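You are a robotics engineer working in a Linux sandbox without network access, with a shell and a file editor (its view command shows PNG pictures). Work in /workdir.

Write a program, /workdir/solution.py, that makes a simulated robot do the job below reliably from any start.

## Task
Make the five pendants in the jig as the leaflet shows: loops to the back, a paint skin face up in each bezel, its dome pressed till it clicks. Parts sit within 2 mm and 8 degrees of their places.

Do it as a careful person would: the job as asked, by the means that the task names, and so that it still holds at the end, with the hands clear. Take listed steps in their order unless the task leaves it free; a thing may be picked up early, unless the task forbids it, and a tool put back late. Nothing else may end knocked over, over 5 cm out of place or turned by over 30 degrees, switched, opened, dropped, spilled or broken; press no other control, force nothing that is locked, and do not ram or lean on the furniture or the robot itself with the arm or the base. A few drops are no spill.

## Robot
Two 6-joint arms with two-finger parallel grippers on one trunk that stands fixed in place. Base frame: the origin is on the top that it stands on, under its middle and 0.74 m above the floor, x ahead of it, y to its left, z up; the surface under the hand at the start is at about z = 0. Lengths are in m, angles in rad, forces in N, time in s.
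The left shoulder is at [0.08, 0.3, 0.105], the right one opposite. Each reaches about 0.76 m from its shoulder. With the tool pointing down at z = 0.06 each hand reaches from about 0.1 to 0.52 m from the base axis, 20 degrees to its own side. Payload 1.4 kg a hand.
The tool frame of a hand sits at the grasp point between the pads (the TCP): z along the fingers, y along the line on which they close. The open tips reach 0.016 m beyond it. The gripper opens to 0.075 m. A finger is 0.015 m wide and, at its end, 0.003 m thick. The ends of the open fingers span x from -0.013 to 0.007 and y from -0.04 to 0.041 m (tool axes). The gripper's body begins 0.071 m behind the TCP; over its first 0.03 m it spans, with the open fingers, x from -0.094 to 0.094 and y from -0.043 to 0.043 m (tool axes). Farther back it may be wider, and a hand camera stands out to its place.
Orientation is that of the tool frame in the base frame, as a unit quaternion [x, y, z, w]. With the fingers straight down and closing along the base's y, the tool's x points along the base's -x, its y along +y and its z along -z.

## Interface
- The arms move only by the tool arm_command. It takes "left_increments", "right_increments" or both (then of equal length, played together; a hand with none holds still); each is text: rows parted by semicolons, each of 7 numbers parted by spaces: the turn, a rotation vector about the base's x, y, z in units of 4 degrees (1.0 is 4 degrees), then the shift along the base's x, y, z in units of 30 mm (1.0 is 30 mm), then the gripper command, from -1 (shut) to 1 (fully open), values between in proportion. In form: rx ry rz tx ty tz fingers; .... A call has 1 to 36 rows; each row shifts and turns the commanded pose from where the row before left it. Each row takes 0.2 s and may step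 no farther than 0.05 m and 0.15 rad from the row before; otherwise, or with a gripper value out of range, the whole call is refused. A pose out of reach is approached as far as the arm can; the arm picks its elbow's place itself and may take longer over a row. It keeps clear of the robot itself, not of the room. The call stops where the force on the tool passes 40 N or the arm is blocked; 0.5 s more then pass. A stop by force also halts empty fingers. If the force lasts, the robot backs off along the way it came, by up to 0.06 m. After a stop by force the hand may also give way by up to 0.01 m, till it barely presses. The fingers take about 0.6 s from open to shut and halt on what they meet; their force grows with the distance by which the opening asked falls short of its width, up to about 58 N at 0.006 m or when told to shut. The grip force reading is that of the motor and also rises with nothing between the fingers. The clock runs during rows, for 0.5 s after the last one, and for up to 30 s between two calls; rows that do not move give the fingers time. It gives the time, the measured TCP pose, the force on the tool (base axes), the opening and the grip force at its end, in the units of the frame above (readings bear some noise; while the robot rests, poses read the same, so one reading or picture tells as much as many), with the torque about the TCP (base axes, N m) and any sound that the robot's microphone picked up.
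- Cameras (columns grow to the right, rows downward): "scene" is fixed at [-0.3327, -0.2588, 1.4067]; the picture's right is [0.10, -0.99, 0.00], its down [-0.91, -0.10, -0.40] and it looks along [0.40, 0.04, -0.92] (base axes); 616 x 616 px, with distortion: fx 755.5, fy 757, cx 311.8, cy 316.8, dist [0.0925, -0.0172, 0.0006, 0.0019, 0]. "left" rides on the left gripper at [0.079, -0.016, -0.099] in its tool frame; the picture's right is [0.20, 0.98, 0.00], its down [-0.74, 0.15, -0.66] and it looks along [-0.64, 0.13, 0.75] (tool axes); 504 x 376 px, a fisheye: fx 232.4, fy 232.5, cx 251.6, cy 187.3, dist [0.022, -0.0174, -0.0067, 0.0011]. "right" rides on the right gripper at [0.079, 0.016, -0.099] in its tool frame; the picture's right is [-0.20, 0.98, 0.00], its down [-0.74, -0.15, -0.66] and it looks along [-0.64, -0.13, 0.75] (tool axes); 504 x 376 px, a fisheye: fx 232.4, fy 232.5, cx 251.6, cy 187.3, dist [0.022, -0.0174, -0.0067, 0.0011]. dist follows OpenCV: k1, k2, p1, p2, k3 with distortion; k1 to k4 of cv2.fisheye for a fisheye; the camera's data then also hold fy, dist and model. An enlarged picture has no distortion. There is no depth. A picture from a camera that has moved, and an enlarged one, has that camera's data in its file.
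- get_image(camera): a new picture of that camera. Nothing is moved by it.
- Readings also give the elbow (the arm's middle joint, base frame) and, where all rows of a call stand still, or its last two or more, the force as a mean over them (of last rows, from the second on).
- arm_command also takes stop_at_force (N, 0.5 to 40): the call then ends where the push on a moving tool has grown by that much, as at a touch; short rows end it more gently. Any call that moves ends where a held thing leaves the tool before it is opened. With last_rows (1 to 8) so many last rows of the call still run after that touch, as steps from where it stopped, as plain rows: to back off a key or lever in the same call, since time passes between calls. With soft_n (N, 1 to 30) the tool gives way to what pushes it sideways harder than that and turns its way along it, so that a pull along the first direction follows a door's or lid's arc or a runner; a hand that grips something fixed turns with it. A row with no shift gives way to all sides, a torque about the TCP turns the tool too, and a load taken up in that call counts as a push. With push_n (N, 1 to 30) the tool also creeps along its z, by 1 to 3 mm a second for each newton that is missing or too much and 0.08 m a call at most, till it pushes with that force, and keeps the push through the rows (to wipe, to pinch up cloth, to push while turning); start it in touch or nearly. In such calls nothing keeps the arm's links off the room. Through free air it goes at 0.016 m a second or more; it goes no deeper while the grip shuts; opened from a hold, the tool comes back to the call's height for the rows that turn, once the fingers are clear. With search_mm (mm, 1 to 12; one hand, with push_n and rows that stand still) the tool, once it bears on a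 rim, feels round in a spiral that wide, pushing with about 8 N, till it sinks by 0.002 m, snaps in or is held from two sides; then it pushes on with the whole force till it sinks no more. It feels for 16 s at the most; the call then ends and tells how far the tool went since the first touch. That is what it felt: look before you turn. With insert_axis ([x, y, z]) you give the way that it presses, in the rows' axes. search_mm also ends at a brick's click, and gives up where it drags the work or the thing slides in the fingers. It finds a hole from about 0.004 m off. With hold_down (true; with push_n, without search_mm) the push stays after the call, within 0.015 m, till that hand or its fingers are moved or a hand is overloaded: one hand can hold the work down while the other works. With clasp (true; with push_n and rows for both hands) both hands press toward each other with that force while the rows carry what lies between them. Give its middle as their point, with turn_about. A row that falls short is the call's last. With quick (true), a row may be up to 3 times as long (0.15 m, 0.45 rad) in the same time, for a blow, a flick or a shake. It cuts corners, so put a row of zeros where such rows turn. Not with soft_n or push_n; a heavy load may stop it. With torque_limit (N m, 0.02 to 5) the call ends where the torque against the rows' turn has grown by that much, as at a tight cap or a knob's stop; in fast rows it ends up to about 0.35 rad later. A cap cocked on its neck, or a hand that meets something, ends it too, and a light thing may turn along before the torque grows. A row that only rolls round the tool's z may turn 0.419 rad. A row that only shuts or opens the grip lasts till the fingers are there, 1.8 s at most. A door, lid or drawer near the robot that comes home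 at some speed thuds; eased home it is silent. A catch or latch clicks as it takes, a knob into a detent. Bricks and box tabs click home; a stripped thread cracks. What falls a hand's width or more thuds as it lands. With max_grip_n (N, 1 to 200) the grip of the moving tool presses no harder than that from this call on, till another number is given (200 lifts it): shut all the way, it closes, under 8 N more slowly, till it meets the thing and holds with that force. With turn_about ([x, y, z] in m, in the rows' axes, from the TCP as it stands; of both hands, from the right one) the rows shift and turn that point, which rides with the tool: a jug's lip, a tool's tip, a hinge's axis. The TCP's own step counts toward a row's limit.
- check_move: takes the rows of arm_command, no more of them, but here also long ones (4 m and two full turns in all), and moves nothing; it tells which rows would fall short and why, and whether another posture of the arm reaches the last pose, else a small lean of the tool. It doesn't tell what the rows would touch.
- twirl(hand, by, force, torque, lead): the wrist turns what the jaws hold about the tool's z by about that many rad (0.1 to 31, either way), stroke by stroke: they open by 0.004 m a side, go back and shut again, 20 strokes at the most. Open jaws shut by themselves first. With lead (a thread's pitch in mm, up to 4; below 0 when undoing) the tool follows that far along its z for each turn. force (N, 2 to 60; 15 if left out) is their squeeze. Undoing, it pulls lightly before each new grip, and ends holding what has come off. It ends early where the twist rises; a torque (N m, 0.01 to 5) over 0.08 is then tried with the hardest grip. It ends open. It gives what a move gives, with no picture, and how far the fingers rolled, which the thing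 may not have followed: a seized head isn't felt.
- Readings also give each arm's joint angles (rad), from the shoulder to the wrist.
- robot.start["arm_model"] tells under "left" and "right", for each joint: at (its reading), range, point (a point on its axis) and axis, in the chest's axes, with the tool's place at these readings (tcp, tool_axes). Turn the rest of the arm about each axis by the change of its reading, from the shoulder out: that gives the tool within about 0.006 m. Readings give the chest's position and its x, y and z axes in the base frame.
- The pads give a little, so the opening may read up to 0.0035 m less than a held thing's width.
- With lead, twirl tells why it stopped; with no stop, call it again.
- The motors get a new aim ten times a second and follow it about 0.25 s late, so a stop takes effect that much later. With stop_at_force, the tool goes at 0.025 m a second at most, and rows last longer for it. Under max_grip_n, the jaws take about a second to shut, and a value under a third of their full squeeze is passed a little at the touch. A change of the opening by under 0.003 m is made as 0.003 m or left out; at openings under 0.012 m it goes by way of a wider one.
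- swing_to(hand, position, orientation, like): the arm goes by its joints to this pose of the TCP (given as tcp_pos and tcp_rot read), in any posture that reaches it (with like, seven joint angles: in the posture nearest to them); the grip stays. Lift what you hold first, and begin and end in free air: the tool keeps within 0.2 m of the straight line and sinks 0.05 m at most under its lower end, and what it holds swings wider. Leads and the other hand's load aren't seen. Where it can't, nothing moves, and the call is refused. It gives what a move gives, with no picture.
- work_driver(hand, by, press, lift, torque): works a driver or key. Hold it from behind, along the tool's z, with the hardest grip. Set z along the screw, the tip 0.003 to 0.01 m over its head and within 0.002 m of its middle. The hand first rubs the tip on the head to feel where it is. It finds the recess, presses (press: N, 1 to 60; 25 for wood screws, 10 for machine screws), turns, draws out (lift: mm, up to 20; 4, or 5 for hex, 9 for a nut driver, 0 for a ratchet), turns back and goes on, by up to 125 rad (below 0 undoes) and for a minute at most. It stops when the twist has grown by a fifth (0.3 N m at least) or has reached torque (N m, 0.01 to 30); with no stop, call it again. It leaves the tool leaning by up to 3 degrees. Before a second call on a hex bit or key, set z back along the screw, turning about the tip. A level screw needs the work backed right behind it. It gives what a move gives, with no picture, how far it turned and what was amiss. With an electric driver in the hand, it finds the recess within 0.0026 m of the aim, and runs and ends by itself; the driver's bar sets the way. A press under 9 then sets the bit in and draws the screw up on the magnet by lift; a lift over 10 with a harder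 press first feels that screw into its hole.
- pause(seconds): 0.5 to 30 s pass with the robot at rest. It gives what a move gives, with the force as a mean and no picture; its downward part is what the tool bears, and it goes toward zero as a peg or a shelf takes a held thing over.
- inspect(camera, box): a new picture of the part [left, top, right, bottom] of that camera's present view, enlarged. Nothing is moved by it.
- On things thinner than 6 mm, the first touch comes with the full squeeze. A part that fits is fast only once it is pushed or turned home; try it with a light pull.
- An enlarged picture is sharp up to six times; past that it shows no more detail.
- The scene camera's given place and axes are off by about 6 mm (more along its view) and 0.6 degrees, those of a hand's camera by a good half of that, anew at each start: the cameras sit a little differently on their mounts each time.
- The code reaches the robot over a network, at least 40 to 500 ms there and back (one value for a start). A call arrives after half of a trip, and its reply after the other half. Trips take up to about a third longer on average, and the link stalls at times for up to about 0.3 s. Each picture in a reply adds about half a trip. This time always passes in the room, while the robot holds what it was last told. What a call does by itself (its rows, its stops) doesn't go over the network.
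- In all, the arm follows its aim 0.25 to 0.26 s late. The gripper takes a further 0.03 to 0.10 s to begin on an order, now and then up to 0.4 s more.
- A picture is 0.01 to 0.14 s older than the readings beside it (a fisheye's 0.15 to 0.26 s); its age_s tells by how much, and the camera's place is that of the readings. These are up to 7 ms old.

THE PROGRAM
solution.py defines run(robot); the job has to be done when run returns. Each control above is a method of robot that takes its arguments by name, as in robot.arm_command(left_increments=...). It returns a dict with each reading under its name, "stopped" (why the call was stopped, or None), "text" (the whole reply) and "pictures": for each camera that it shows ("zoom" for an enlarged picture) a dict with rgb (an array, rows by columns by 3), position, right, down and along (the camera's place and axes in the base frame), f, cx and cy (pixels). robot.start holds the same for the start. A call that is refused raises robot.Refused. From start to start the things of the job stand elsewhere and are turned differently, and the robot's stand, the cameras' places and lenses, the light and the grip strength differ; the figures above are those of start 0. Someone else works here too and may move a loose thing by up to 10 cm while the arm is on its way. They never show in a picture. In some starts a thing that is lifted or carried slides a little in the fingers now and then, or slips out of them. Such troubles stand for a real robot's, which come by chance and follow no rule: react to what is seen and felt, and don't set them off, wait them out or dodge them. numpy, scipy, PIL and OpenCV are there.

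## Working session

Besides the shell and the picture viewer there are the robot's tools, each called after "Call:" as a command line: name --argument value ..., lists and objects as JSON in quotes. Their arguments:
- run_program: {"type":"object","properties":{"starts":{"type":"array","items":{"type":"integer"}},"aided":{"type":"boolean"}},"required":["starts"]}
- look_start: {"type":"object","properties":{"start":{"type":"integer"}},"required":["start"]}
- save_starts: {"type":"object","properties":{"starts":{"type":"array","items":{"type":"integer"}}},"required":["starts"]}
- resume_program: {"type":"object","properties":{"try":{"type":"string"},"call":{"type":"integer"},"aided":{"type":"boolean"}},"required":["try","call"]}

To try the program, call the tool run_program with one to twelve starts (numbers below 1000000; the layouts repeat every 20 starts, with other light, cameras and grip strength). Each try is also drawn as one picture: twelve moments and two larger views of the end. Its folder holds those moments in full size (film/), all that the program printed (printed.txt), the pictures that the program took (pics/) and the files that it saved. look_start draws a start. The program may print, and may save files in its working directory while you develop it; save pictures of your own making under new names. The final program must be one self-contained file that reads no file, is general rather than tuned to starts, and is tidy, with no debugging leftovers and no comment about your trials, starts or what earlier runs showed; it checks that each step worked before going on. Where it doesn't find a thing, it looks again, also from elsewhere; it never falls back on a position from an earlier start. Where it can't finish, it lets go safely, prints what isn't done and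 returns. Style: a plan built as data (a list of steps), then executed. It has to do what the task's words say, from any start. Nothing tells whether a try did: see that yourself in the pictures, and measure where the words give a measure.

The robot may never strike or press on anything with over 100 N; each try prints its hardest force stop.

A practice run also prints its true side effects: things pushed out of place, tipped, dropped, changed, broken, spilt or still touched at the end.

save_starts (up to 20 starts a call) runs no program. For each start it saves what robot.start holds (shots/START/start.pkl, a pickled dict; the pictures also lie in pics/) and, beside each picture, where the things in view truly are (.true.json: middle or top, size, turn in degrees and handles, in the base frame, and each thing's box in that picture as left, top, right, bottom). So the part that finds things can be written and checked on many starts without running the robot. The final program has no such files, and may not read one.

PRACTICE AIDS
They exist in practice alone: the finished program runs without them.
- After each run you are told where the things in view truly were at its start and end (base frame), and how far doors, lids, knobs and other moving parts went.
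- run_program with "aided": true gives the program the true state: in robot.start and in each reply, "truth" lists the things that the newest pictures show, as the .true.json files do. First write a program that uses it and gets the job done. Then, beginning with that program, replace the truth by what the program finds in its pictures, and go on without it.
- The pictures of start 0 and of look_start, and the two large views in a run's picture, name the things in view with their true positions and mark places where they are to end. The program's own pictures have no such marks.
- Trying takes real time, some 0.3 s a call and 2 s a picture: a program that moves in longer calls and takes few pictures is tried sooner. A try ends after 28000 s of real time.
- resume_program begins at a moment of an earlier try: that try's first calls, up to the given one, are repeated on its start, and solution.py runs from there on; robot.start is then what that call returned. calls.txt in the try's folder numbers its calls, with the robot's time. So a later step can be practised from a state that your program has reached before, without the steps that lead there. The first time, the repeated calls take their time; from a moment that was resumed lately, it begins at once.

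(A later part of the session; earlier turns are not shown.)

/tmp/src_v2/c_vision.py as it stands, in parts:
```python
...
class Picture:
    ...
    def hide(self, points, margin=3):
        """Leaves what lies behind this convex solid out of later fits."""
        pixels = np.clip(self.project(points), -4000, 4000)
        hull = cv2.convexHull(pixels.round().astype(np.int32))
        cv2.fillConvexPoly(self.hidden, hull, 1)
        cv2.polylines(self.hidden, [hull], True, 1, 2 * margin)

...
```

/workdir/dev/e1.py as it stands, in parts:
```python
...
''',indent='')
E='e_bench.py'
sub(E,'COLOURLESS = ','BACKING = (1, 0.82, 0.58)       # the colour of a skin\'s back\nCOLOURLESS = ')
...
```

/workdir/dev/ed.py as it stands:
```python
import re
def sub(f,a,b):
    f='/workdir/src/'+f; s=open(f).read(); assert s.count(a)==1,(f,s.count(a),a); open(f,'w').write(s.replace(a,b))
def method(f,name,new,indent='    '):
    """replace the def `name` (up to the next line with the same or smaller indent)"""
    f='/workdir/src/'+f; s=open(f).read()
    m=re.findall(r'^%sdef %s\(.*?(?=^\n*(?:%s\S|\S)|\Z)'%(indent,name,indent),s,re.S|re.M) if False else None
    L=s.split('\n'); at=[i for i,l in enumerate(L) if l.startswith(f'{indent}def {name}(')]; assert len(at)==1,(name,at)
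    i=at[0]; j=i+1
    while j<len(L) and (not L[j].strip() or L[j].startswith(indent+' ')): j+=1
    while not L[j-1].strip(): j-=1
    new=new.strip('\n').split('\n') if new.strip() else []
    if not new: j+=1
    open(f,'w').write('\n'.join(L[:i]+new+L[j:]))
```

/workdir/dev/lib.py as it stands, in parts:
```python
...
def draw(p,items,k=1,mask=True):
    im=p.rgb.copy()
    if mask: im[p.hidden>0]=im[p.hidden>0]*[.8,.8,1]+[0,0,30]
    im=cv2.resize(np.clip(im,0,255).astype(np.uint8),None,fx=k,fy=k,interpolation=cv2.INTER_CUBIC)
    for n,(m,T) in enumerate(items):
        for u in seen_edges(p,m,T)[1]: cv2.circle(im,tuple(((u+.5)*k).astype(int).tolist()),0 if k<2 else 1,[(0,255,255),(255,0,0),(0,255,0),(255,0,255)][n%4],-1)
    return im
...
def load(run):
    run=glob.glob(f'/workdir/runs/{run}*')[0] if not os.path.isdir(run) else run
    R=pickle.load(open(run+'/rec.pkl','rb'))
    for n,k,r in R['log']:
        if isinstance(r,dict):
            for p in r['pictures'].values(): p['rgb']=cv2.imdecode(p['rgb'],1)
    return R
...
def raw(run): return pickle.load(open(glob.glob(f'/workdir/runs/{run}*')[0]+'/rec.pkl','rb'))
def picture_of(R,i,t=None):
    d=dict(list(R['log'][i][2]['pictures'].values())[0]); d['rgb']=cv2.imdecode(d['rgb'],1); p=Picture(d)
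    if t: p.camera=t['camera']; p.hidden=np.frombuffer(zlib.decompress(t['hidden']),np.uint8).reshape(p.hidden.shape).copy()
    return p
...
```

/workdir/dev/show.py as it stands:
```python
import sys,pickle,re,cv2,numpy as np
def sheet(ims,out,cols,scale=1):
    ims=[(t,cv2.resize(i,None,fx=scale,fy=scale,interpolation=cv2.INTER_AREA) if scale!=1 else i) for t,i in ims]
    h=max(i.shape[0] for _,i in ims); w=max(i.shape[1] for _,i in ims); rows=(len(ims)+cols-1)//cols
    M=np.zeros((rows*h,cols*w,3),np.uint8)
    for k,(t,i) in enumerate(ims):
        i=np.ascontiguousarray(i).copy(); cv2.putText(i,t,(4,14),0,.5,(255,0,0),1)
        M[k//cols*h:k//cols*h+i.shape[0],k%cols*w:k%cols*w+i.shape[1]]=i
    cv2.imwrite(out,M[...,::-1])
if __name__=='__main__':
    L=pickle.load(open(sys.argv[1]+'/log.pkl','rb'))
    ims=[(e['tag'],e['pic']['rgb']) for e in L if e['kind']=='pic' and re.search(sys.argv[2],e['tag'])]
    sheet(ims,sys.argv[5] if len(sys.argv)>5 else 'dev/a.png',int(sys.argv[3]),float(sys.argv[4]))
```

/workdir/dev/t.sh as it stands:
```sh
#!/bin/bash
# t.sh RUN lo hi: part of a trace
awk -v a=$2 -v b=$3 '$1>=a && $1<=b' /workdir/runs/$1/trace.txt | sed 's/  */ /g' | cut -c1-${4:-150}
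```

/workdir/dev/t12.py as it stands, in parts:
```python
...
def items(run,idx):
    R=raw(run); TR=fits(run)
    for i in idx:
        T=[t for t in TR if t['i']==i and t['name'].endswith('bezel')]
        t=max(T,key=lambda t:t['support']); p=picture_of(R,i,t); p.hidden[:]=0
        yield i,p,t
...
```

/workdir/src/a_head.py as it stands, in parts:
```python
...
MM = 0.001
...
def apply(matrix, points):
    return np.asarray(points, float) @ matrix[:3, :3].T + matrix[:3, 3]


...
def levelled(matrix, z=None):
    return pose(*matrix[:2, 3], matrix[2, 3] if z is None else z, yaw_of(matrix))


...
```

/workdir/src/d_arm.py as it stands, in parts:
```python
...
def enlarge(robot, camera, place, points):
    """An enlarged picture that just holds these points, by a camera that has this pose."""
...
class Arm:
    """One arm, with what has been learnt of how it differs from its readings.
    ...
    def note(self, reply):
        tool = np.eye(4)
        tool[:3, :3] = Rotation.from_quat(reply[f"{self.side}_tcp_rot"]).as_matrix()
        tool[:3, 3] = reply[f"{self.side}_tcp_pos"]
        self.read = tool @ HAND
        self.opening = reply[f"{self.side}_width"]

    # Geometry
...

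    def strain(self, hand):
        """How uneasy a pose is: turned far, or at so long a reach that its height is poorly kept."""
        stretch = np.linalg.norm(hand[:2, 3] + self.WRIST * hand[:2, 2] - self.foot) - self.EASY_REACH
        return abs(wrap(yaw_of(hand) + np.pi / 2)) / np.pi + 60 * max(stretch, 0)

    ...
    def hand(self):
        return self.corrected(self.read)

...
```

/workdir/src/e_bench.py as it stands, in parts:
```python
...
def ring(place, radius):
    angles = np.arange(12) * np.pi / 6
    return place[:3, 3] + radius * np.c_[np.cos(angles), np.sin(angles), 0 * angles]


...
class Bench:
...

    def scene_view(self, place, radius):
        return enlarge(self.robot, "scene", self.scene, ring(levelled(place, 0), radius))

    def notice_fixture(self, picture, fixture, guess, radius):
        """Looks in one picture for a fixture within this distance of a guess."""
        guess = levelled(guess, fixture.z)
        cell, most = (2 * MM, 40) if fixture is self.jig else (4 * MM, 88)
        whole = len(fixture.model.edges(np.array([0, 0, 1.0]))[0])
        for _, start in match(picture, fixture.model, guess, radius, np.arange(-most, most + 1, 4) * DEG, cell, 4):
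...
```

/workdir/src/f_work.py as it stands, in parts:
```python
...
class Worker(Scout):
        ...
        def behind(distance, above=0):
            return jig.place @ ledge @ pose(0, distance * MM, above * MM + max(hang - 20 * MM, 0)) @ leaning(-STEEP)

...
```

View /workdir/dev/a.png

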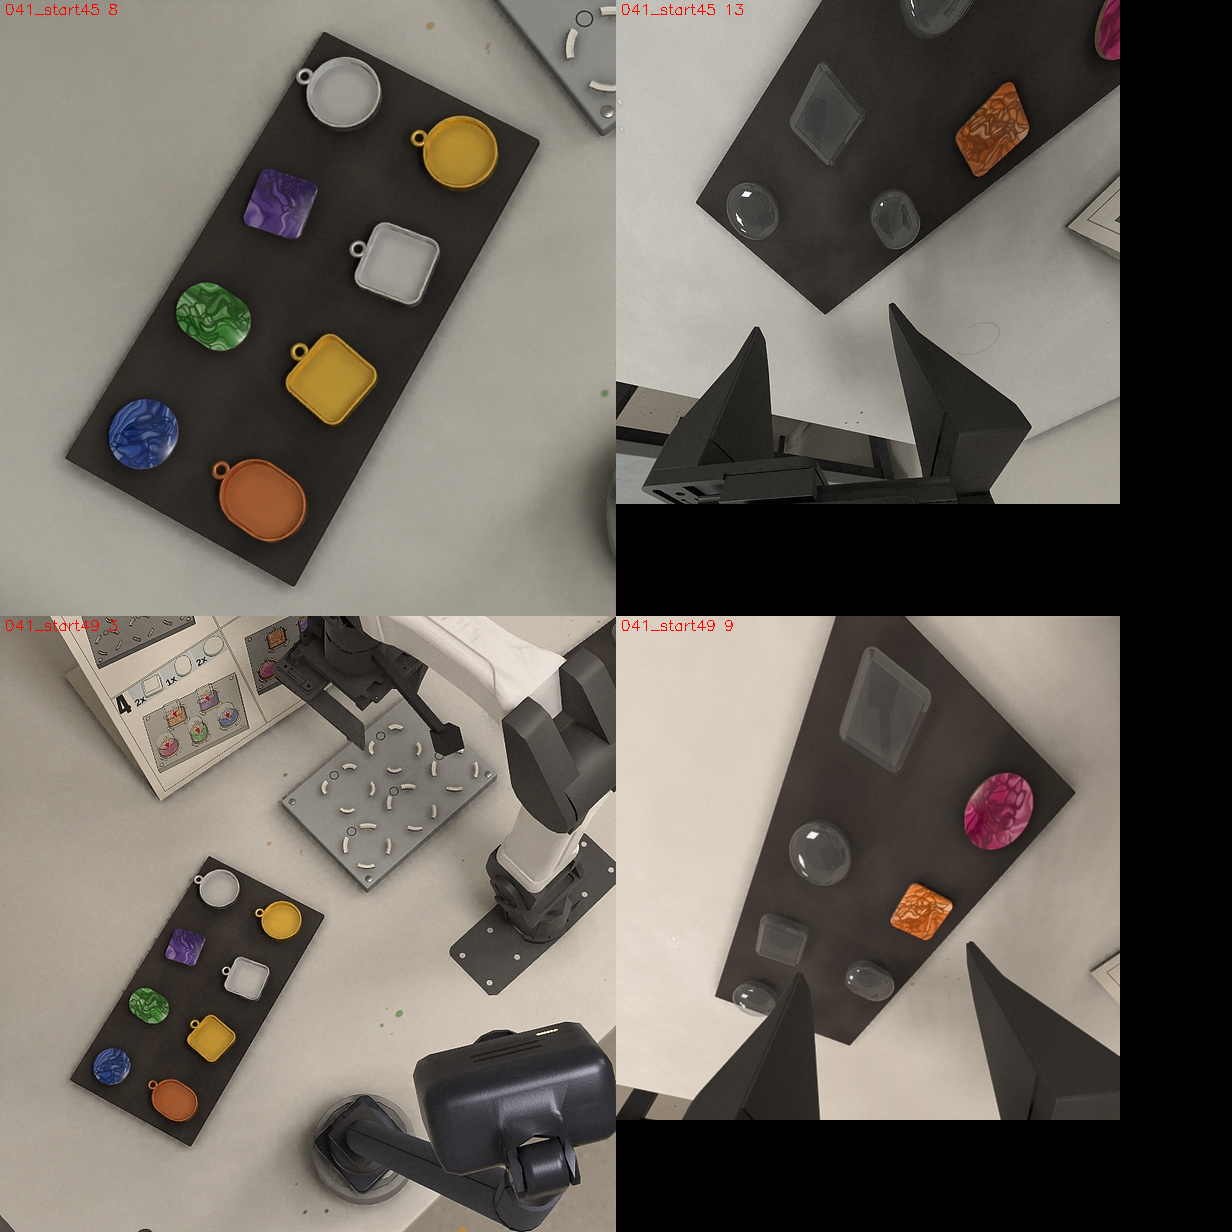

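```bash
cd /workdir/dev; cat > e2.py <<'EOF'
from lib import *
ims=[]
for run,idx in (('041_start45',(9,)),('041_start49',(4,))):
    R=raw(run)
    for i in idx:
        while R['log'][i][0]!='inspect': i+=1
        ims.append((f'{run} {i}',picture_of(R,i).rgb.astype(np.uint8)))
sheet(ims,'/workdir/dev/a.png',2,1)
EOF
OMP_NUM_THREADS=1 python3 e2.py && echo ok; python3 digest.py 041 -q | cut -c1-140 | head -120
```

```text
ok
##### 041_start41 lowers 120 relays 0
##### 041_start44 lowers 120 relays 0
##### 041_start45 lowers 122 relays 3
   324 == look_over [193. 154.]
   328 locate ro-skin False 0.00/0 x41 [ 0.0 0.0 0.0 | -0.00 -0.00 0.00] notice_stray tilt 0 z 10.0
   328 == look_over [254. 27.]
   331 locate ro-skin False 0.00/0 x41 [ 0.0 0.0 0.0 | -0.00 0.00 0.00] notice_stray tilt 0 z 10.0
   331 == look_over [ 230. -524.]
   335 locate ro-skin False 0.00/0 x41 [ 0.0 0.0 0.0 | 0.00 0.00 0.00] notice_stray tilt 0 z 10.0
   335 == look_over [ 283. -394.]
   338 locate ro-skin False 0.00/0 x41 [ 0.0 0.0 0.0 | -0.00 0.00 0.00] notice_stray tilt 0 z 10.0
   338 == look_from_scene [130. 191.]
   341 == look_from_scene [300. 191.]
   343 == look_from_scene [130. 31.]
   345 == look_from_scene [300. 31.]
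   347 == look_from_scene [ 130. -129.]
   349 == look_from_scene [ 300. -129.]
   351 == look_from_scene [ 130. -289.]
   353 == look_from_scene [ 300. -289.]
   355 == look_from_scene [ 130. -449.]
   357 == look_from_scene [ 300. -449.]
   359 == look_from_scene [ 130. -609.]
   361 == look_from_scene [ 300. -609.]
   363 == look_over [130. 191.]
   366 locate ro-skin False 0.00/0 x41 [ 0.0 0.0 0.0 | 0.00 0.00 0.00] notice_stray tilt 0 z 10.0
   366 == look_over [300. 191.]
   369 locate ro-skin False 0.00/0 x41 [ 0.0 0.0 0.0 | 0.00 0.00 0.00] notice_stray tilt 0 z 4.0
   369 == look_over [130. 31.]
   372 locate ro-skin False 0.00/0 x41 [ 0.0 0.0 0.0 | 0.00 0.00 0.00] notice_stray tilt 0 z 4.0
   372 == look_over [300. 31.]
   375 locate ro-skin False 0.00/0 x41 [ 0.0 0.0 0.0 | 0.00 0.00 0.00] notice_stray tilt 0 z 10.0
   375 == look_over [ 130. -129.]
   379 locate ro-skin False 0.00/0 x41 [ 0.0 0.0 0.0 | 0.00 0.00 0.00] notice_stray tilt 0 z 4.0
   379 == look_over [ 300. -129.]
   382 locate ro-skin False 0.00/0 x41 [ 0.0 0.0 0.0 | 0.00 0.00 0.00] notice_stray tilt 0 z 20.0
   382 == look_over [ 130. -289.]
   385 locate ro-skin False 0.00/0 x41 [ 0.0 0.0 0.0 | 0.00 0.00 0.00] notice_stray tilt 0 z 4.0
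   385 == look_over [ 300. -289.]
   388 locate ro-skin False 0.00/0 x41 [ 0.0 0.0 0.0 | 0.00 0.00 0.00] notice_stray tilt 0 z 4.0
   388 == look_over [ 130. -449.]
   391 locate ro-skin False 0.00/0 x41 [ 0.0 0.0 0.0 | 0.00 0.00 0.00] notice_stray tilt 0 z 4.0
   391 == look_over [ 300. -449.]
   394 locate ro-skin False 0.00/0 x41 [ 0.0 0.0 0.0 | 0.00 0.00 0.00] notice_stray tilt 0 z 10.0
   394 == look_over [ 130. -609.]
   397 locate ro-skin False 0.00/0 x41 [ 0.0 0.0 0.0 | 0.00 0.00 0.00] notice_stray tilt 0 z 4.0
   397 == look_over [ 300. -609.]
   400 locate ro-skin False 0.00/0 x41 [ 0.0 0.0 0.0 | 0.00 0.00 0.00] notice_stray tilt 0 z 4.0
   400 PRINT To seat the pink round skin: the pink round skin is nowhere to be seen.
   401 == look_over [195. 157.]
   405 locate ro-skin False 0.00/0 x41 [ 0.0 0.0 -0.0 | -0.00 0.00 0.00] notice_stray tilt 0 z 10.0
   405 == look_over [255. 30.]
   408 locate ro-skin False 0.00/0 x41 [ 0.0 0.0 -0.0 | 0.00 0.00 0.00] notice_stray tilt 0 z 10.0
   408 == look_over [ 234. -519.]
   412 locate ro-skin False 0.00/0 x41 [ 0.0 0.0 0.0 | 0.00 0.00 0.00] notice_stray tilt 0 z 10.0
   412 == look_over [ 288. -389.]
   415 locate ro-skin False 0.00/0 x41 [ 0.0 0.0 0.0 | -0.00 0.00 0.00] notice_stray tilt 0 z 10.0
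   415 == look_from_scene [130. 196.]
   418 == look_from_scene [300. 196.]
   420 == look_from_scene [130. 36.]
   422 == look_from_scene [300. 36.]
   424 == look_from_scene [ 130. -124.]
   426 == look_from_scene [ 300. -124.]
   428 == look_from_scene [ 130. -284.]
   430 == look_from_scene [ 300. -284.]
   432 == look_from_scene [ 130. -444.]
   434 == look_from_scene [ 300. -444.]
   436 == look_from_scene [ 130. -604.]
   438 == look_from_scene [ 300. -604.]
   440 == look_over [130. 196.]
   443 locate ro-skin False 0.00/0 x41 [ 0.0 0.0 0.0 | 0.00 0.00 0.00] notice_stray tilt 0 z 10.0
   443 == look_over [300. 196.]
   446 locate ro-skin False 0.00/0 x41 [ 0.0 0.0 0.0 | 0.00 0.00 0.00] notice_stray tilt 0 z 4.0
   446 == look_over [130. 36.]
   449 locate ro-skin False 0.00/0 x41 [ 0.0 0.0 0.0 | 0.00 0.00 0.00] notice_stray tilt 0 z 4.0
   449 == look_over [300. 36.]
   452 locate ro-skin False 0.00/0 x41 [ 0.0 0.0 0.0 | 0.00 0.00 0.00] notice_stray tilt 0 z 10.0
   452 == look_over [ 130. -124.]
   456 locate ro-skin False 0.00/0 x41 [ 0.0 0.0 0.0 | 0.00 0.00 0.00] notice_stray tilt 0 z 4.0
   456 == look_over [ 300. -124.]
   459 locate ro-skin False 0.00/0 x41 [ 0.0 0.0 0.0 | 0.00 0.00 0.00] notice_stray tilt 0 z 20.0
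   459 == look_over [ 130. -284.]
   462 locate ro-skin False 0.00/0 x41 [ 0.0 0.0 0.0 | 0.00 0.00 0.00] notice_stray tilt 0 z 4.0
   462 == look_over [ 300. -284.]
   465 locate ro-skin False 0.00/0 x41 [ 0.0 0.0 0.0 | 0.00 0.00 0.00] notice_stray tilt 0 z 4.0
   465 == look_over [ 130. -444.]
   468 locate ro-skin False 0.00/0 x41 [ 0.0 0.0 0.0 | 0.00 0.00 0.00] notice_stray tilt 0 z 4.0
   468 == look_over [ 300. -444.]
   471 locate ro-skin False 0.00/0 x41 [ 0.0 0.0 0.0 | 0.00 0.00 0.00] notice_stray tilt 0 z 10.0
   471 == look_over [ 130. -604.]
   474 locate ro-skin False 0.00/0 x41 [ 0.0 0.0 0.0 | 0.00 0.00 0.00] notice_stray tilt 0 z 4.0
   474 == look_over [ 300. -604.]
   477 locate ro-skin False 0.00/0 x41 [ 0.0 0.0 0.0 | 0.00 0.00 0.00] notice_stray tilt 0 z 4.0
   477 PRINT To seat the pink round skin: the pink round skin is nowhere to be seen.
   478 PRINT To seat the pink round skin: the pink round skin is nowhere to be seen.
   483 PRINT To seat the pink round skin: the pink round skin is nowhere to be seen.
   484 PRINT To seat the pink round skin: the pink round skin is nowhere to be seen.
   485 PRINT To seat the pink round skin: the pink round skin is nowhere to be seen.
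   489 PRINT To seat the pink round skin: the pink round skin is nowhere to be seen.
   490 PRINT To seat the pink round skin: the pink round skin is nowhere to be seen.
   491 PRINT To seat the pink round skin: the pink round skin is nowhere to be seen.
   530 locate sq-dome False 0.00/0 x54 [ 0.0 0.0 -0.0 | 0.00 -0.00 0.00] sight tilt 0 z 15.0
   530 == look_over [ 283. -395.]
   533 noticed pink round skin [ 329. -375. 15.] -90 notice_parts
   533 noticed clear square dome [ 208. -477. 15.] -104 notice_parts
   641 PRINT Not done: seat the pink round skin.
   641 PRINT Not done: seat the clear round dome.
   641 PRINT Not done: press the clear round dome.
   641 PRINT Not done: check the gold round bezel.
##### 041_start46 lowers 116 relays 0
##### 041_start47 lowers 116 relays 0
##### 041_start49 lowers 119 relays 0
   243 within [ 0.2 0.1 -0.1 | -0.20 1.66 1.84] False (5 misses) pick blue round skin 
   263 == look_over [218. 60.]
   269 locate ro-skin False 0.00/0 x41 [ 0.0 0.0 0.0 | 0.00 0.00 0.00] notice_stray tilt 0 z 10.0
   269 == look_over [263. -73.]
   273 locate ro-skin False 0.00/0 x41 [ 0.0 0.0 0.0 | 0.00 0.00 0.00] notice_stray tilt 0 z 10.0
   273 == look_over [ 189. -475.]
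   276 locate ro-skin False 0.00/0 x41 [ 0.0 0.0 -0.0 | 0.00 0.00 0.00] notice_stray tilt 0 z 10.0
   276 == look_over [ 176. -614.]
   279 locate ro-skin False 0.00/0 x41 [ 0.0 0.0 -0.0 | 0.00 0.00 0.00] notice_stray tilt 0 z 10.0
```

View /workdir/dev/a.png

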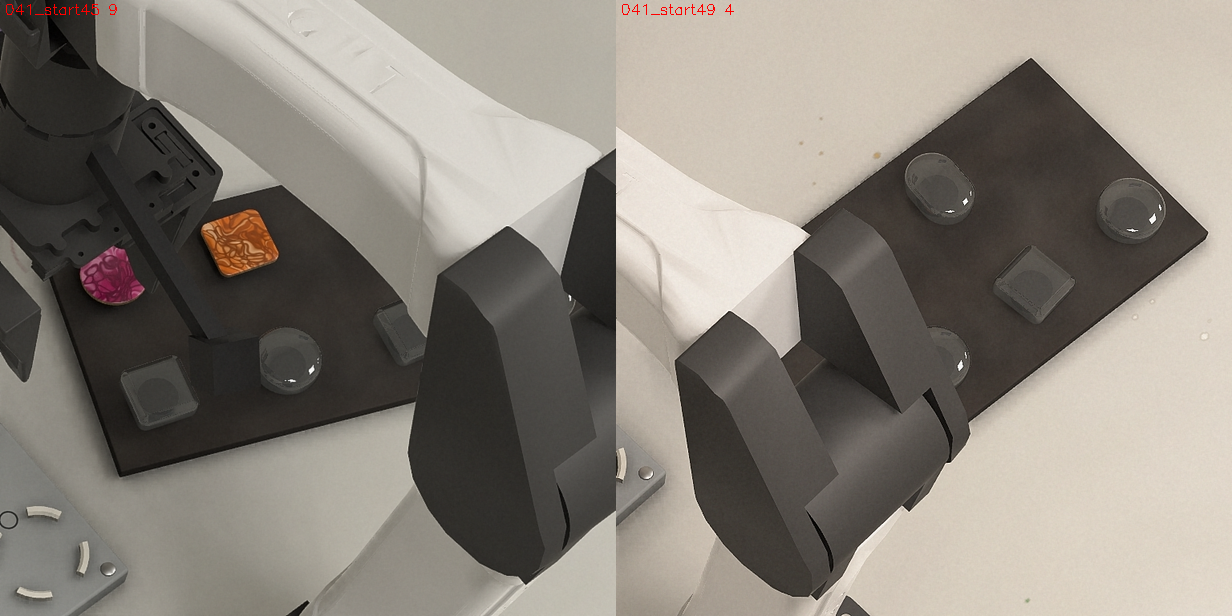

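```bash
cd /workdir; ls runs/041_start45 | head -20; cat dev/trace.py | head -120; cat dev/rec.py; ls dev/*.py | tr '\n' ' '
```

```text
calls.txt
film
film.png
fits.pkl
pics
printed.txt
rec.pkl
solution.py
trace.txt

# ---- dev trace hooks
def _instrument(G,index,say):
    import sys,zlib
    TR=[]; ctx={}; inv=G['inv']; untwist=G['untwist']
    def six(T): d=untwist(T); return '[%5.1f %5.1f %5.1f | %6.2f %6.2f %6.2f]'%(*(d[:3]*57.2958),*(d[3:]*1000))
    def mname(m):
        for k in G['HEIGHTS']:
            for s in ('ROUND','OVAL','SQUARE'):
                for fl in (False,True):
                    if m is G['part_model'](k,G[s],fl): return s.lower()[:2]+'-'+k+'^'*fl
        return next((n for n,v in G.items() if v is m),'other')
    def caller(fr):
        while fr.f_code.co_name in ('locate','measure_sides','<listcomp>'): fr=fr.f_back
        return fr.f_code.co_name
    f0=G['fit']
    def fit_(p,m,guess,sigma,reach,start=None,**k):
        f=f0(p,m,guess,sigma,reach,start,**k); who=sys._getframe(1).f_code.co_name
        if who in('upright','aslant'): who='measure'
        TR.append(dict(i=index(),camera=p.camera,hidden=zlib.compress(p.hidden.tobytes(),1),name=mname(m),guess=guess,pose=f.pose,support=f.support,count=f.count,who=who,sigma=sigma))
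        if who not in ('sightings','<genexpr>','notice_fixture','measure','seek','find_standing'): say('   fit',mname(m),'%.2f/%d'%(f.support,f.count),six(inv(guess)@f.pose),who)
        return f
    G['fit']=fit_
    A=G['Arm']; l0=A.lower
    def lower(s,goal,*a,**k):
        l0(s,goal,*a,**k); say('lower',s.side[0],(goal[:3,3]*1000).round(1),six(inv(goal)@s.hand),'lag',(s.lag*1000).round(0).astype(int))
    A.lower=lower
    w0=G['within']
    def within(h,g,*a):
        r=w0(h,g,*a); say('within',six(inv(g)@h),r); return r
    G['within']=within
    p0=A.play
    def play(s,poses,**k):
        r=p0(s,poses,**k); extra=[l for l in r['text'].split('\n') if not G['re'].match(r'(time_s|left_|right_|chest|\w+ joints allow)',l)]
        if extra or k: say('play',k,'w %.1f'%(s.opening*1000),'F',r[s.side+'_contact_force'],'z %.1f'%(s.hand[2,3]*1000),(r['stopped'] or '')[:70],' | '.join(e for e in extra if not e.startswith('stopped'))[:200])
        return r
    A.play=play
    W=G['Worker']; m0=W.measure
    def measure(s,picture,part,guess,*a,**k):
        n=len(TR); r=m0(s,picture,part,guess,*a,**k); T=[t for t in TR[n:] if t['name'][2]=='-'] or TR[n:]
        b=min(T,key=lambda t:abs(t['pose']-r.pose)[:3,3].sum()) if r.count else max(T,key=lambda t:t['support']); b['chosen']=True; fr=sys._getframe(1)
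        say('   locate',b['name'],r.support>G['LIKELY'],'%.2f/%d'%(r.support,r.count),'x%d'%len(T),six(inv(guess)@r.pose),caller(fr),'tilt %.0f z %.1f'%(G['tilt_of'](r.pose)*57.3,r.pose[2,3]*1000)); return r
    W.measure=measure
    F=G['Fixture']; k0=F.seek
    def seek(s,*a):
        n=len(TR); r=k0(s,*a); say('   fit',mname(s.model),'%.2f/%d'%(r.support,r.count),'x%d'%(len(TR)-n),six(inv(s.place)@r.pose) if r.count else '','register'); return r
    F.seek=seek
    n0=W.notice
    def notice(s,*a,**k):
        m=[p for p in s.parts if p.missing]; n0(s,*a,**k); ctx['w']=s
        for p in m:
            if not p.missing: say('   noticed',p.name+'^'*p.flipped,(p.place[:3,3]*1000).round(),round(G['yaw_of'](p.place)*57.3),sys._getframe(1).f_code.co_name)
    W.notice=notice
    c0=W.choose
    def choose(s,part):
        c=c0(s,part); say('choose',part.name+'^'*part.flipped,'None' if c is None else '%s turn %.0f lean %d spare %.1f tips %.1f cost %.1f spin %.0f %s'%(c.arm.side,c.grip.turn*57.3,c.grip.lean,c.grip.spare*1000,c.grip.hand[2,3]*1000,c.grip.cost,c.spin*57.3,'seat' if c.post is None else 'POST')); return c
    W.choose=choose
    for n in ('approach','pick','put','is_seated','look_over','look_from_scene','topple','tuck','set_aside','turn_over','visit','press'):
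        def mk(n,f):
            def g(s,*a,**k):
                ctx['w']=s; say('==',n,*[getattr(x,'name',getattr(x,'side','')) if getattr(x,'ndim',0)<2 else (x[:2,3]*1000).round() for x in a]); r=f(s,*a,**k)
                if n=='is_seated': say('   ->',r,six(inv(s.seat(a[1]))@a[1].place))
                return r
            return g
        setattr(W,n,mk(n,getattr(W,n)))
    return TR,ctx

# ---- dev recorder
import pickle as _pickle, traceback as _tb, builtins as _bi
class _Rec:
    def __init__(s,robot):
        s._r=robot; s.start=robot.start; s.Refused=robot.Refused; s.log=[]
    def __getattr__(s,n):
        f=getattr(s._r,n)
        def call(**k):
            try: r=f(**k)
            except Exception as e: s.log.append((n,k,e.__class__.__name__+str(e))); raise
            q=dict(r); q['pictures']={c:{a:(b if a!='rgb' else cv2.imencode('.png',np.ascontiguousarray(b),[16,1])[1]) for a,b in p.items()} for c,p in r.get('pictures',{}).items()}
            s.log.append((n,k,q)); return r
        return call
_run=run
def run(robot):
    rec=_Rec(robot); lines=[]; shown=[]
    def say(*a): lines.append(' '.join(map(str,(len(rec.log)-1,*a))))
    def pr(*a):
        t=' '.join(map(str,a))
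        say('PRINT',t)
        if len(shown)<8 or t.startswith('Not done'): shown.append(t); _bi.print(t[:100])
    globals()['print']=pr
    TR,_=_instrument(globals(),lambda:len(rec.log)-1,say)
    try: _run(rec)
    except Exception: _bi.print(_tb.format_exc()[-900:]); say('Error',_tb.format_exc())
    finally:
        _pickle.dump(dict(start=dict(robot.start),log=rec.log,source=_SOURCE),open('rec.pkl','wb'))
        open('trace.txt','w').write('\n'.join(lines)+'\n'); _pickle.dump(TR,open('fits.pkl','wb'))
dev/abort.py dev/base.py dev/build.py dev/bundle.py dev/cal1.py dev/cal2.py dev/cal3.py dev/crop.py dev/digest.py dev/e.py dev/e1.py dev/e2.py dev/e3.py dev/e4.py dev/e5.py dev/ed.py dev/fb.py dev/fing.py dev/fitj.py dev/flips.py dev/fs.py dev/fs2.py dev/geo.py dev/hol.py dev/hyst.py dev/lay.py dev/lf.py dev/lib.py dev/lift.py dev/mont.py dev/rec.py dev/replay.py dev/sheet.py dev/show.py dev/sink.py dev/snaps.py dev/st.py dev/stand.py dev/t1.py dev/t10.py dev/t11.py dev/t12.py dev/t13.py dev/t14.py dev/t15.py dev/t16.py dev/t17.py dev/t18.py dev/t19.py dev/t2.py dev/t20.py dev/t21.py dev/t3.py dev/t4.py dev/t5.py dev/t6.py dev/t7.py dev/t8.py dev/t9.py dev/tan.py dev/trace.py dev/turns.py dev/v.py dev/w.py dev/x1.py dev/x10.py dev/x11.py dev/x12.py dev/x13.py dev/x2.py dev/x3.py dev/x4.py dev/x5.py dev/x6.py dev/x7.py dev/x8.py dev/x9.py 
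```

```bash
cd /workdir/dev; python3 digest.py 041 -q | awk '/041_start50/{f=1} f' | cut -c1-150 | head -60
```

```text
##### 041_start50 lowers 142 relays 2
   31 locate ro-bezel True 0.63/208 x16 [ -0.9 -1.3 0.4 | 0.12 -0.11 -0.22] pick tilt 3 z 32.4
   93 locate sq-bezel True 0.63/200 x16 [ 0.5 -0.1 0.0 | -0.06 -0.64 1.33] follow tilt 1 z 18.9
##### 041_start55 lowers 145 relays 4
   41 locate ro-bezel True 0.69/234 x54 [ -1.9 -7.4 138.0 | -2.83 -3.12 -1.41] sight tilt 5 z 14.9
   132 choose gold square bezel left turn 0 lean 24 spare 7.0 tips 4.5 cost 2.4 spin 0 POST
   140 choose gold square bezel left turn 45 lean 0 spare 7.0 tips 4.5 cost 2.4 spin 0 POST
   196 PRINT To seat the gold square bezel: the left hand does not settle where it should.
   202 within [ -0.7 0.0 -0.1 | 1.84 -2.41 -2.43] False (5 misses) put gold square bezel
   219 choose copper oval bezel left turn 0 lean 24 spare 7.0 tips 4.5 cost 2.4 spin 0 POST
##### 041_start56 lowers 124 relays 0
   314 PRINT To seat the blue round skin: the silver round bezel cannot be made out in its nest.
##### 041_start57 lowers 185 relays 5
   211 within [ -0.2 0.2 -0.2 | -1.09 -0.70 -0.59] False (5 misses) put copper oval bezel
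   492 choose clear square dome right turn 330 lean 16 spare 7.0 tips 4.0 cost 3.9 spin 0 POST
   561 choose clear square dome right turn 315 lean 16 spare 7.0 tips 4.0 cost 4.0 spin 0 POST
```

```bash
cd /workdir/dev; ./t.sh 041_start55 28 48 150; echo ......; ./t.sh 041_start55 160 210 150; echo ......; ./t.sh 041_start56 305 325 150
```

```text
37 choose silver round bezel right turn 150 lean -12 spare 7.0 tips 4.5 cost 1.2 spin 0 seat
37 == approach silver round bezel
39 lower r [236.7 144.9 46. ] [ -0.3 -0.3 0.3 | 0.52 -0.83 -2.21] lag [ -4 -15 1 -3 10 -3]
40 fit BOARD 0.96/96 x39 [ 5.4 1.6 1.1 | -0.52 -7.14 1.62] register
41 locate ro-bezel True 0.69/234 x54 [ -1.9 -7.4 138.0 | -2.83 -3.12 -1.41] sight tilt 5 z 14.9
42 choose silver round bezel right turn 45 lean -12 spare 7.0 tips 4.5 cost 1.2 spin 0 seat
42 == approach silver round bezel
44 lower r [232.5 145.5 46. ] [ 0.4 0.0 -0.1 | 0.02 1.98 3.30] lag [ -4 -14 15 -10 8 -4]
45 fit BOARD 0.88/165 x39 [ -5.5 -1.1 -0.9 | 0.54 0.46 -0.11] register
46 locate ro-bezel True 0.80/235 x2 [ 3.1 0.6 0.9 | 0.62 -2.93 -0.40] sight tilt 2 z 14.7
47 == pick silver round bezel 
48 lower r [233. 144.5 28.4] [ 0.8 0.4 0.0 | -0.68 1.19 5.38] lag [-4 -5 10 -7 8 -4]
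......
160 lower l [247.7 133.1 21.3] [ -0.2 0.3 -0.2 | 0.50 -0.52 0.32] lag [-4 2 7 -6 5 -4]
161 fit sq-bezel 0.79/255 [ 0.0 -0.0 0.0 | -0.01 -0.01 -0.01] follow
162 fit BOARD 0.94/154 x39 [ 0.0 0.0 -0.0 | -0.06 0.19 0.43] register
162 within [ -0.3 0.3 -0.2 | 0.42 -0.64 -0.07] True
163 play {'max_grip_n': 15} w 59.0 F [0.2, 0.0, 0.8] z 19.8 
165 choose gold square bezel left turn 0 lean -12 spare 7.0 tips 4.5 cost 1.2 spin 0 seat
165 == approach gold square bezel
167 lower l [247.3 132.6 46. ] [ 0.2 0.1 0.1 | -0.26 0.06 0.29] lag [-5 5 5 -5 2 -8]
168 fit BOARD 0.95/133 x39 [ 1.3 0.5 0.1 | -2.65 1.66 0.63] register
169 locate sq-bezel True 0.83/247 x1 [ -1.0 0.3 0.1 | 0.09 0.31 -0.29] sight tilt 1 z 14.7
169 == pick gold square bezel 
170 lower l [248.6 134.8 28.1] [ -0.0 -0.5 0.2 | 0.98 -0.29 0.51] lag [-5 7 4 -4 5 -9]
171 locate sq-bezel True 0.79/247 x2 [ -0.0 -0.1 -0.2 | -0.24 0.18 0.10] sight tilt 1 z 14.8
171 within [ 0.0 -0.3 0.4 | 1.23 -0.48 0.45] True
172 lower l [248.8 135.1 19.3] [ 0.0 0.1 -0.1 | 0.51 -0.43 0.20] lag [ -6 7 4 -5 4 -10]
173 locate sq-bezel True 0.70/247 x2 [ 0.4 0.0 0.2 | -0.12 0.23 0.12] sight tilt 1 z 14.9
173 within [ -0.3 0.0 -0.3 | 0.62 -0.65 0.13] True
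174 play {'max_grip_n': 15} w 37.2 F [-0.2, -0.4, 1.6] z 19.2 
176 locate sq-bezel True 0.79/203 x3 [ 0.4 -0.1 -0.1 | -0.17 0.95 -1.09] pick tilt 2 z 34.8
176 == put gold square bezel
178 lower l [ 294.6 -104.2 46.2] [ -0.5 1.1 -0.2 | -1.93 -0.96 -7.97] lag [ -4 -17 16 -14 2 -8]
179 fit sq-bezel 0.80/204 [ 0.0 0.0 -0.0 | 0.00 0.01 0.00] follow
180 fit JIG_AND_PLATE 0.83/628 x1 [ -1.1 -0.2 -0.1 | -0.39 1.13 3.89] register
181 lower l [ 296. -103.8 32.2] [ -0.2 -0.1 -0.2 | 0.64 -2.09 -2.05] lag [ -5 -16 8 -8 4 -7]
182 fit JIG 0.94/142 [ 0.5 -0.1 -0.2 | -0.10 0.54 -0.42] view_nest
182 fit sq-bezel 0.81/199 [ -0.1 0.0 -0.0 | 0.05 -0.06 -0.03] follow
182 within [ -0.6 -0.0 -0.1 | 0.69 -2.37 -1.82] False
183 lower l [ 296.3 -103.7 32.2] [ -0.5 0.2 -0.2 | -0.87 -1.15 -3.00] lag [ -4 -18 7 -8 6 -5]
184 fit JIG 0.96/140 [ -0.1 0.1 0.1 | -0.10 -0.19 0.35] view_nest
184 fit sq-bezel 0.83/199 [ -0.1 0.0 -0.0 | 0.05 -0.07 -0.03] follow
184 within [ -0.4 0.1 -0.3 | -0.76 -1.08 -3.24] False
185 lower l [ 296.2 -103.6 32.2] [ 0.4 -0.1 0.0 | 0.57 0.81 2.63] lag [ -5 -17 9 -9 4 -6]
186 fit JIG 0.96/142 [ 0.1 -0.0 -0.0 | 0.02 0.09 -0.34] view_nest
186 fit sq-bezel 0.90/200 [ -0.1 0.0 -0.0 | 0.08 -0.07 -0.04] follow
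186 within [ 0.3 -0.1 -0.0 | 0.56 0.81 2.91] False
187 lower l [ 296.3 -103.6 32.2] [ -0.2 -0.1 0.1 | 0.68 -1.10 -0.43] lag [ -6 -16 8 -8 5 -7]
188 fit JIG 0.95/140 [ -0.1 -0.0 -0.1 | 0.15 0.00 -0.07] view_nest
188 fit sq-bezel 0.81/200 [ -0.1 0.0 -0.0 | 0.06 -0.06 -0.03] follow
188 within [ -0.1 -0.1 0.2 | 0.50 -1.05 -0.35] True
189 lower l [ 296.3 -103.8 23.3] [ 0.3 -0.2 -0.0 | 0.20 1.71 3.37] lag [ -6 -15 12 -11 4 -6]
190 fit JIG 0.95/141 [ 0.1 0.1 0.0 | -0.19 0.12 -0.13] view_nest
190 fit sq-bezel 0.81/200 [ -0.1 0.0 -0.0 | 0.06 -0.08 -0.03] follow
190 within [ 0.2 -0.3 -0.0 | 0.39 1.62 3.57] False
191 lower l [ 296.4 -103.6 23.3] [ 0.2 -0.4 -0.0 | 0.73 0.57 1.85] lag [ -6 -11 9 -7 5 -5]
192 fit JIG 0.96/139 [ 0.1 -0.1 0.1 | 0.32 -0.05 -0.14] view_nest
192 fit sq-bezel 0.86/199 [ -0.1 0.0 -0.0 | 0.08 -0.08 -0.04] follow
192 within [ 0.1 -0.3 -0.1 | 0.46 0.59 1.90] False
193 lower l [ 296.4 -103.9 23.3] [ 0.4 -0.3 0.2 | 1.36 0.74 3.32] lag [-7 -8 11 -8 3 -8]
194 fit JIG 0.95/137 [ 0.0 0.1 -0.0 | -0.17 -0.26 0.11] view_nest
194 fit sq-bezel 0.80/199 [ -0.1 0.0 -0.0 | 0.06 -0.06 -0.03] follow
194 within [ 0.4 -0.4 0.2 | 1.51 0.99 3.20] False
195 lower l [ 296.1 -103.7 23.3] [ -0.1 -0.2 0.1 | 0.15 0.95 1.60] lag [ -6 -8 14 -10 5 -7]
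196 fit JIG 0.95/142 [ -0.1 -0.1 -0.0 | 0.15 0.21 -0.01] view_nest
196 fit sq-bezel 0.86/199 [ -0.1 0.0 -0.0 | 0.07 -0.07 -0.04] follow
196 within [ 0.0 -0.1 0.1 | -0.01 0.75 1.66] False
196 PRINT To seat the gold square bezel: the left hand does not settle where it should.
197 == put gold square bezel
198 lower l [ 296.3 -103.9 46.2] [ -0.6 0.8 0.2 | 0.49 -3.96 -4.87] lag [-3 -9 6 -6 0 -5]
199 fit sq-bezel 0.80/204 [ -0.0 0.0 -0.0 | -0.01 0.00 -0.01] follow
200 fit JIG_AND_PLATE 0.85/650 x1 [ -0.3 -0.1 0.1 | -0.03 -0.40 0.44] register
201 lower l [ 296.1 -103.8 32.2] [ -0.3 0.0 -0.2 | 1.98 -2.18 -2.50] lag [ -4 -15 11 -7 2 -6]
202 fit JIG 0.94/141 [ 0.3 0.0 -0.1 | 0.09 0.38 -0.14] view_nest
202 fit sq-bezel 0.81/200 [ -0.1 0.0 -0.0 | 0.06 -0.07 -0.04] follow
202 within [ -0.7 0.0 -0.1 | 1.84 -2.41 -2.43] False
203 lower l [ 296.3 -104. 32.2] [ -0.3 0.6 0.1 | -0.90 -2.38 -4.74] lag [ -5 -19 8 -6 2 -8]
204 fit JIG 0.95/135 [ 0.1 0.0 0.1 | -0.18 -0.34 0.05] view_nest
204 fit sq-bezel 0.87/200 [ -0.1 0.0 -0.0 | 0.07 -0.08 -0.04] follow
204 within [ -0.4 0.6 0.0 | -0.69 -2.07 -4.87] False
205 lower l [ 296. -103.7 32.2] [ -0.1 -0.1 -0.1 | 0.37 -1.47 -1.28] lag [ -6 -17 0 -1 3 -8]
206 fit JIG 0.95/142 [ -0.1 -0.1 -0.1 | 0.04 0.13 -0.04] view_nest
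206 fit sq-bezel 0.75/199 [ -0.1 0.0 -0.0 | 0.08 -0.07 -0.03] follow
206 within [ 0.0 -0.0 -0.1 | 0.31 -1.55 -1.24] True
207 lower l [ 296.1 -103.8 23.3] [ -0.1 -0.3 0.2 | 0.16 -0.30 0.08] lag [ -6 -14 -4 3 5 -8]
208 fit JIG 0.95/128 [ -0.1 0.1 0.0 | 0.13 0.18 -0.26] view_nest
208 fit sq-bezel 0.86/200 [ -0.1 0.0 -0.0 | 0.10 -0.07 -0.04] follow
208 within [ -0.0 -0.4 0.2 | 0.04 -0.44 0.48] True
209 play {'max_grip_n': 15} w 49.2 F [-1.9, 1.6, -0.9] z 25.4 
210 == is_seated left gold square bezel 
......
305 locate ro-skin True 1.00/110 x1 [ -0.1 0.0 0.0 | -0.19 -0.17 -0.29] sight tilt 0 z 13.5
305 within [ -0.0 0.1 -0.1 | -0.43 -0.01 -0.55] True
306 play {'max_grip_n': 15} w 35.0 F [0.1, -1.1, 0.0] z 9.4 
308 locate ro-skin True 1.00/82 x1 [ 0.7 -0.1 0.0 | -0.24 0.08 0.37] pick tilt 1 z 38.7
308 == put blue round skin
310 lower r [ 228.4 -343.7 40.6] [ -0.0 0.2 -0.1 | -1.53 1.65 -1.55] lag [-12 1 14 -7 9 -16]
311 fit ro-skin 1.00/83 [ -0.0 -0.0 0.0 | 0.04 0.04 -0.02] follow
312 fit JIG_AND_PLATE 0.79/502 x1 [ -1.1 -1.4 -0.0 | 6.46 0.81 -5.31] register
313 lower r [ 229.7 -349.5 26.6] [ -0.1 -0.2 0.0 | 0.71 -1.95 -0.04] lag [ -9 4 12 -7 8 -12]
314 fit JIG 0.95/38 [ 0.1 0.3 0.0 | 0.07 0.73 -0.22] view_nest
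314 fit ro-bezel 0.52/83 [ -0.2 -0.0 0.0 | -0.25 0.04 0.02] look_at_nest
314 PRINT To seat the blue round skin: the silver round bezel cannot be made out in its nest.
315 == put blue round skin
316 lower r [ 230.4 -349.6 40.6] [ -0.2 0.1 -0.1 | 0.36 0.90 -0.37] lag [-10 -1 14 -6 8 -15]
317 fit ro-skin 1.00/83 [ -0.0 -0.0 0.0 | 0.04 0.02 -0.02] follow
318 fit JIG_AND_PLATE 0.80/507 x1 [ -0.1 -0.1 0.1 | -0.26 -0.10 0.07] register
319 lower r [ 230.4 -349.3 26.6] [ -0.0 -0.0 0.2 | 0.34 0.12 0.32] lag [-10 -1 14 -7 7 -13]
320 fit JIG 1.00/42 [ 0.2 -0.0 -0.1 | 0.22 0.22 -0.26] view_nest
320 fit ro-bezel 0.57/87 [ -0.2 0.0 0.0 | -0.23 0.12 0.01] look_at_nest
320 fit ro-skin 0.96/80 [ -0.0 -0.0 -0.0 | 0.06 0.05 -0.02] follow
320 within [ -0.1 0.0 0.3 | 0.31 -0.01 0.71] True
321 lower r [ 230.6 -349.2 27.6] [ -0.0 -0.0 -0.2 | -0.73 -0.48 0.50] lag [-10 2 14 -8 7 -15]
322 fit JIG 1.00/42 [ -0.1 0.1 0.0 | 0.16 -0.08 0.16] view_nest
322 fit ro-bezel 0.52/88 [ -0.0 0.1 -0.0 | 0.06 0.22 -0.01] look_at_nest
322 fit ro-skin 0.96/79 [ -0.0 -0.0 -0.0 | 0.07 0.05 -0.02] follow
322 within [ -0.1 -0.1 -0.2 | -1.04 -0.53 0.43] False
323 lower r [ 230.8 -349.5 27.5] [ 0.1 -0.1 0.5 | -0.14 0.63 0.88] lag [-12 4 15 -10 6 -13]
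324 fit JIG 1.00/34 [ -0.0 -0.0 0.2 | -1.06 -0.13 -0.19] view_nest
324 fit ro-bezel 0.54/90 [ 0.0 -0.1 -0.0 | 0.21 0.05 -0.00] look_at_nest
324 fit ro-skin 0.99/81 [ -0.0 -0.0 -0.0 | 0.07 0.04 -0.02] follow
324 within [ 0.2 -0.0 0.2 | 0.38 0.15 1.10] True
325 play {'max_grip_n': 15} w 47.0 F [0.1, -0.8, 0.4] z 28.2 
```

```bash
cd /workdir/dev; cat replay.py | head -60; grep -h "look_at_nest" ../runs/04[01]_*/trace.txt ../runs/034_*/trace.txt ../runs/026_*/trace.txt | awk '{split($4,a,"/"); print int(a[1]*20)/20}' | sort -n | uniq -c; ls ../shots/5 ../shots/5/pics; python3 -c "
import json,glob
d=json.load(open(glob.glob('/workdir/shots/5/pics/*scene*.true.json')[0])); print(str(d)[:600])"
```

```text
"""python3 replay.py RUN [from to] [new]: replays a run; prints a trace; TR holds fits."""
import lib
from lib import *
exec(open('/workdir/dev/trace.py').read())
class End(BaseException): pass
class Replay:
    class Refused(Exception): pass
    def __init__(s,R,last=10**9): s.start=R['start']; s.log=R['log'][:last+1]; s.i=0
    def __getattr__(s,n):
        def call(**k):
            if s.i>=len(s.log): raise End('log ended')
            m,kk,r=s.log[s.i]
            if m!=n: raise End(f'diverged at {s.i}: {n} vs {m}')
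            s.i+=1
            if isinstance(r,str): raise s.Refused(r)
            return dict(r,pictures={c:dict(p,rgb=cv2.imdecode(p['rgb'],1)) for c,p in r['pictures'].items()})
        return call
def replay(run,lo=0,hi=10**9,new=False,hook=None):
    R=raw(run); rob=Replay(R,hi)
    import types; mod=types.ModuleType('sol'); sys.modules['sol']=mod; G=mod.__dict__
    exec(compile(''.join(open(f).read() for f in sorted(glob.glob('/workdir/src/*.py'))) if new else R['source'],'sol','exec'),G)
    def say(*a):
        if lo<=rob.i-1<=hi: print(rob.i-1,*a)
    G['print']=lambda *a,**k: say('PRINT',*a)
    TR,ctx=_instrument(G,lambda:rob.i-1,say)
    if hook: hook(G,rob)
    try: G['run'](rob)
    except End as e: print('END',e)
    return TR,G,ctx,R
if __name__=='__main__':
    a=sys.argv[1:]; new='new' in a; a=[x for x in a if x!='new']
    replay(a[0],*map(int,a[1:3]),new=new)
      4 0.5
     10 0.55
      6 0.6
     32 0.65
     89 0.7
    185 0.75
    296 0.8
    301 0.85
    133 0.9
     29 0.95
../shots/5:
pics
start.pkl

../shots/5/pics:
000_left.json
000_left.png
000_left.true.json
000_right.json
000_right.png
000_right.true.json
000_scene.json
000_scene.png
000_scene.true.json
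{'time_s': 0.0, 'things': [{'name': 'round bezel', 'centre': [0.236, -0.011, 0.02], 'size': [0.041, 0.049, 0.009], 'yaw': -57.0, 'tilt': 0, 'foot_top_z': [0.015, 0.024], 'box': [292, 318, 318, 344]}, {'name': 'round paint skin', 'centre': [0.332, -0.378, 0.016], 'size': [0.036, 0.036, 0.003], 'yaw': -122.0, 'tilt': 0, 'foot_top_z': [0.015, 0.018], 'box': [503, 226, 525, 246]}, {'name': 'oval bezel', 'centre': [0.147, 0.178, 0.02], 'size': [0.035, 0.055, 0.009], 'yaw': -71.0, 'tilt': 0, 'foot_top_z': [0.015, 0.024], 'box': [180, 389, 207, 423]}, {'name': 'oval paint skin', 'centre': [0.24, 0.14
```

```bash
cd /workdir/dev; cat > e.py <<'EOF'
from ed import *
sub('d_arm.py','''        self.opening = reply[f"{self.side}_width"]
''','''        self.opening, self.elbow = reply[f"{self.side}_width"], reply[f"{self.side}_elbow"]
''')
sub('d_arm.py','''    def strain(self, hand):''','''    def solids(self):
        """Convex solids that together cover the arm and its hand."""
        joints = np.array([self.pivots[1], self.elbow, apply(self.hand, [0, 0, self.WRIST + 0.03])])
        cube = 42 * MM * np.array(list(product((-1, 1), repeat=3)))
        return ([np.vstack([one + cube, other + cube]) for one, other in zip(joints, joints[1:])]
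                + [apply(self.hand, MM * np.array(list(product((-48, 48), (-95, 40), (0, 200)))))])

    def strain(self, hand):''')
method('e_bench.py','scene_view','''
    def scene_view(self, place, radius):
        """An enlarged picture by the scene camera, with the arms marked as hiding what is behind."""
        picture = enlarge(self.robot, "scene", self.scene, ring(levelled(place, 0), radius))
        for solid in (solid for arm in self.arms for solid in arm.solids()):
            picture.hide(solid)
        return picture
''')
EOF
python3 e.py; cat > e2.py <<'EOF'
from lib import *
ims=[]
for run,idx in (('041_start45',(9,5)),('041_start49',(4,3)),('041_start55',(3,)),('041_start57',(3,))):
    R=raw(run)
    class Rb: start=R['start']
    for c,p in R['start']['pictures'].items():
        if p['rgb'].ndim<3: p['rgb']=cv2.imdecode(p['rgb'],1)
    arms=[Arm(Rb,s) for s in ('left','right')]
    for i in idx:
        while R['log'][i][0]!='inspect': i+=1
        p=picture_of(R,i)
        for a in arms:
            a.note(R['log'][i][2] if 'left_elbow' in R['log'][i][2] else next(r for n,k,r in R['log'][i::-1] if n=='arm_command'))
            for s in a.solids(): p.hide(s)
        ims.append((f'{run} {i}',draw(p,[])))
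sheet(ims,'/workdir/dev/a.png',3,.75)
EOF
OMP_NUM_THREADS=1 python3 e2.py && echo ok
```

```text
ok
```

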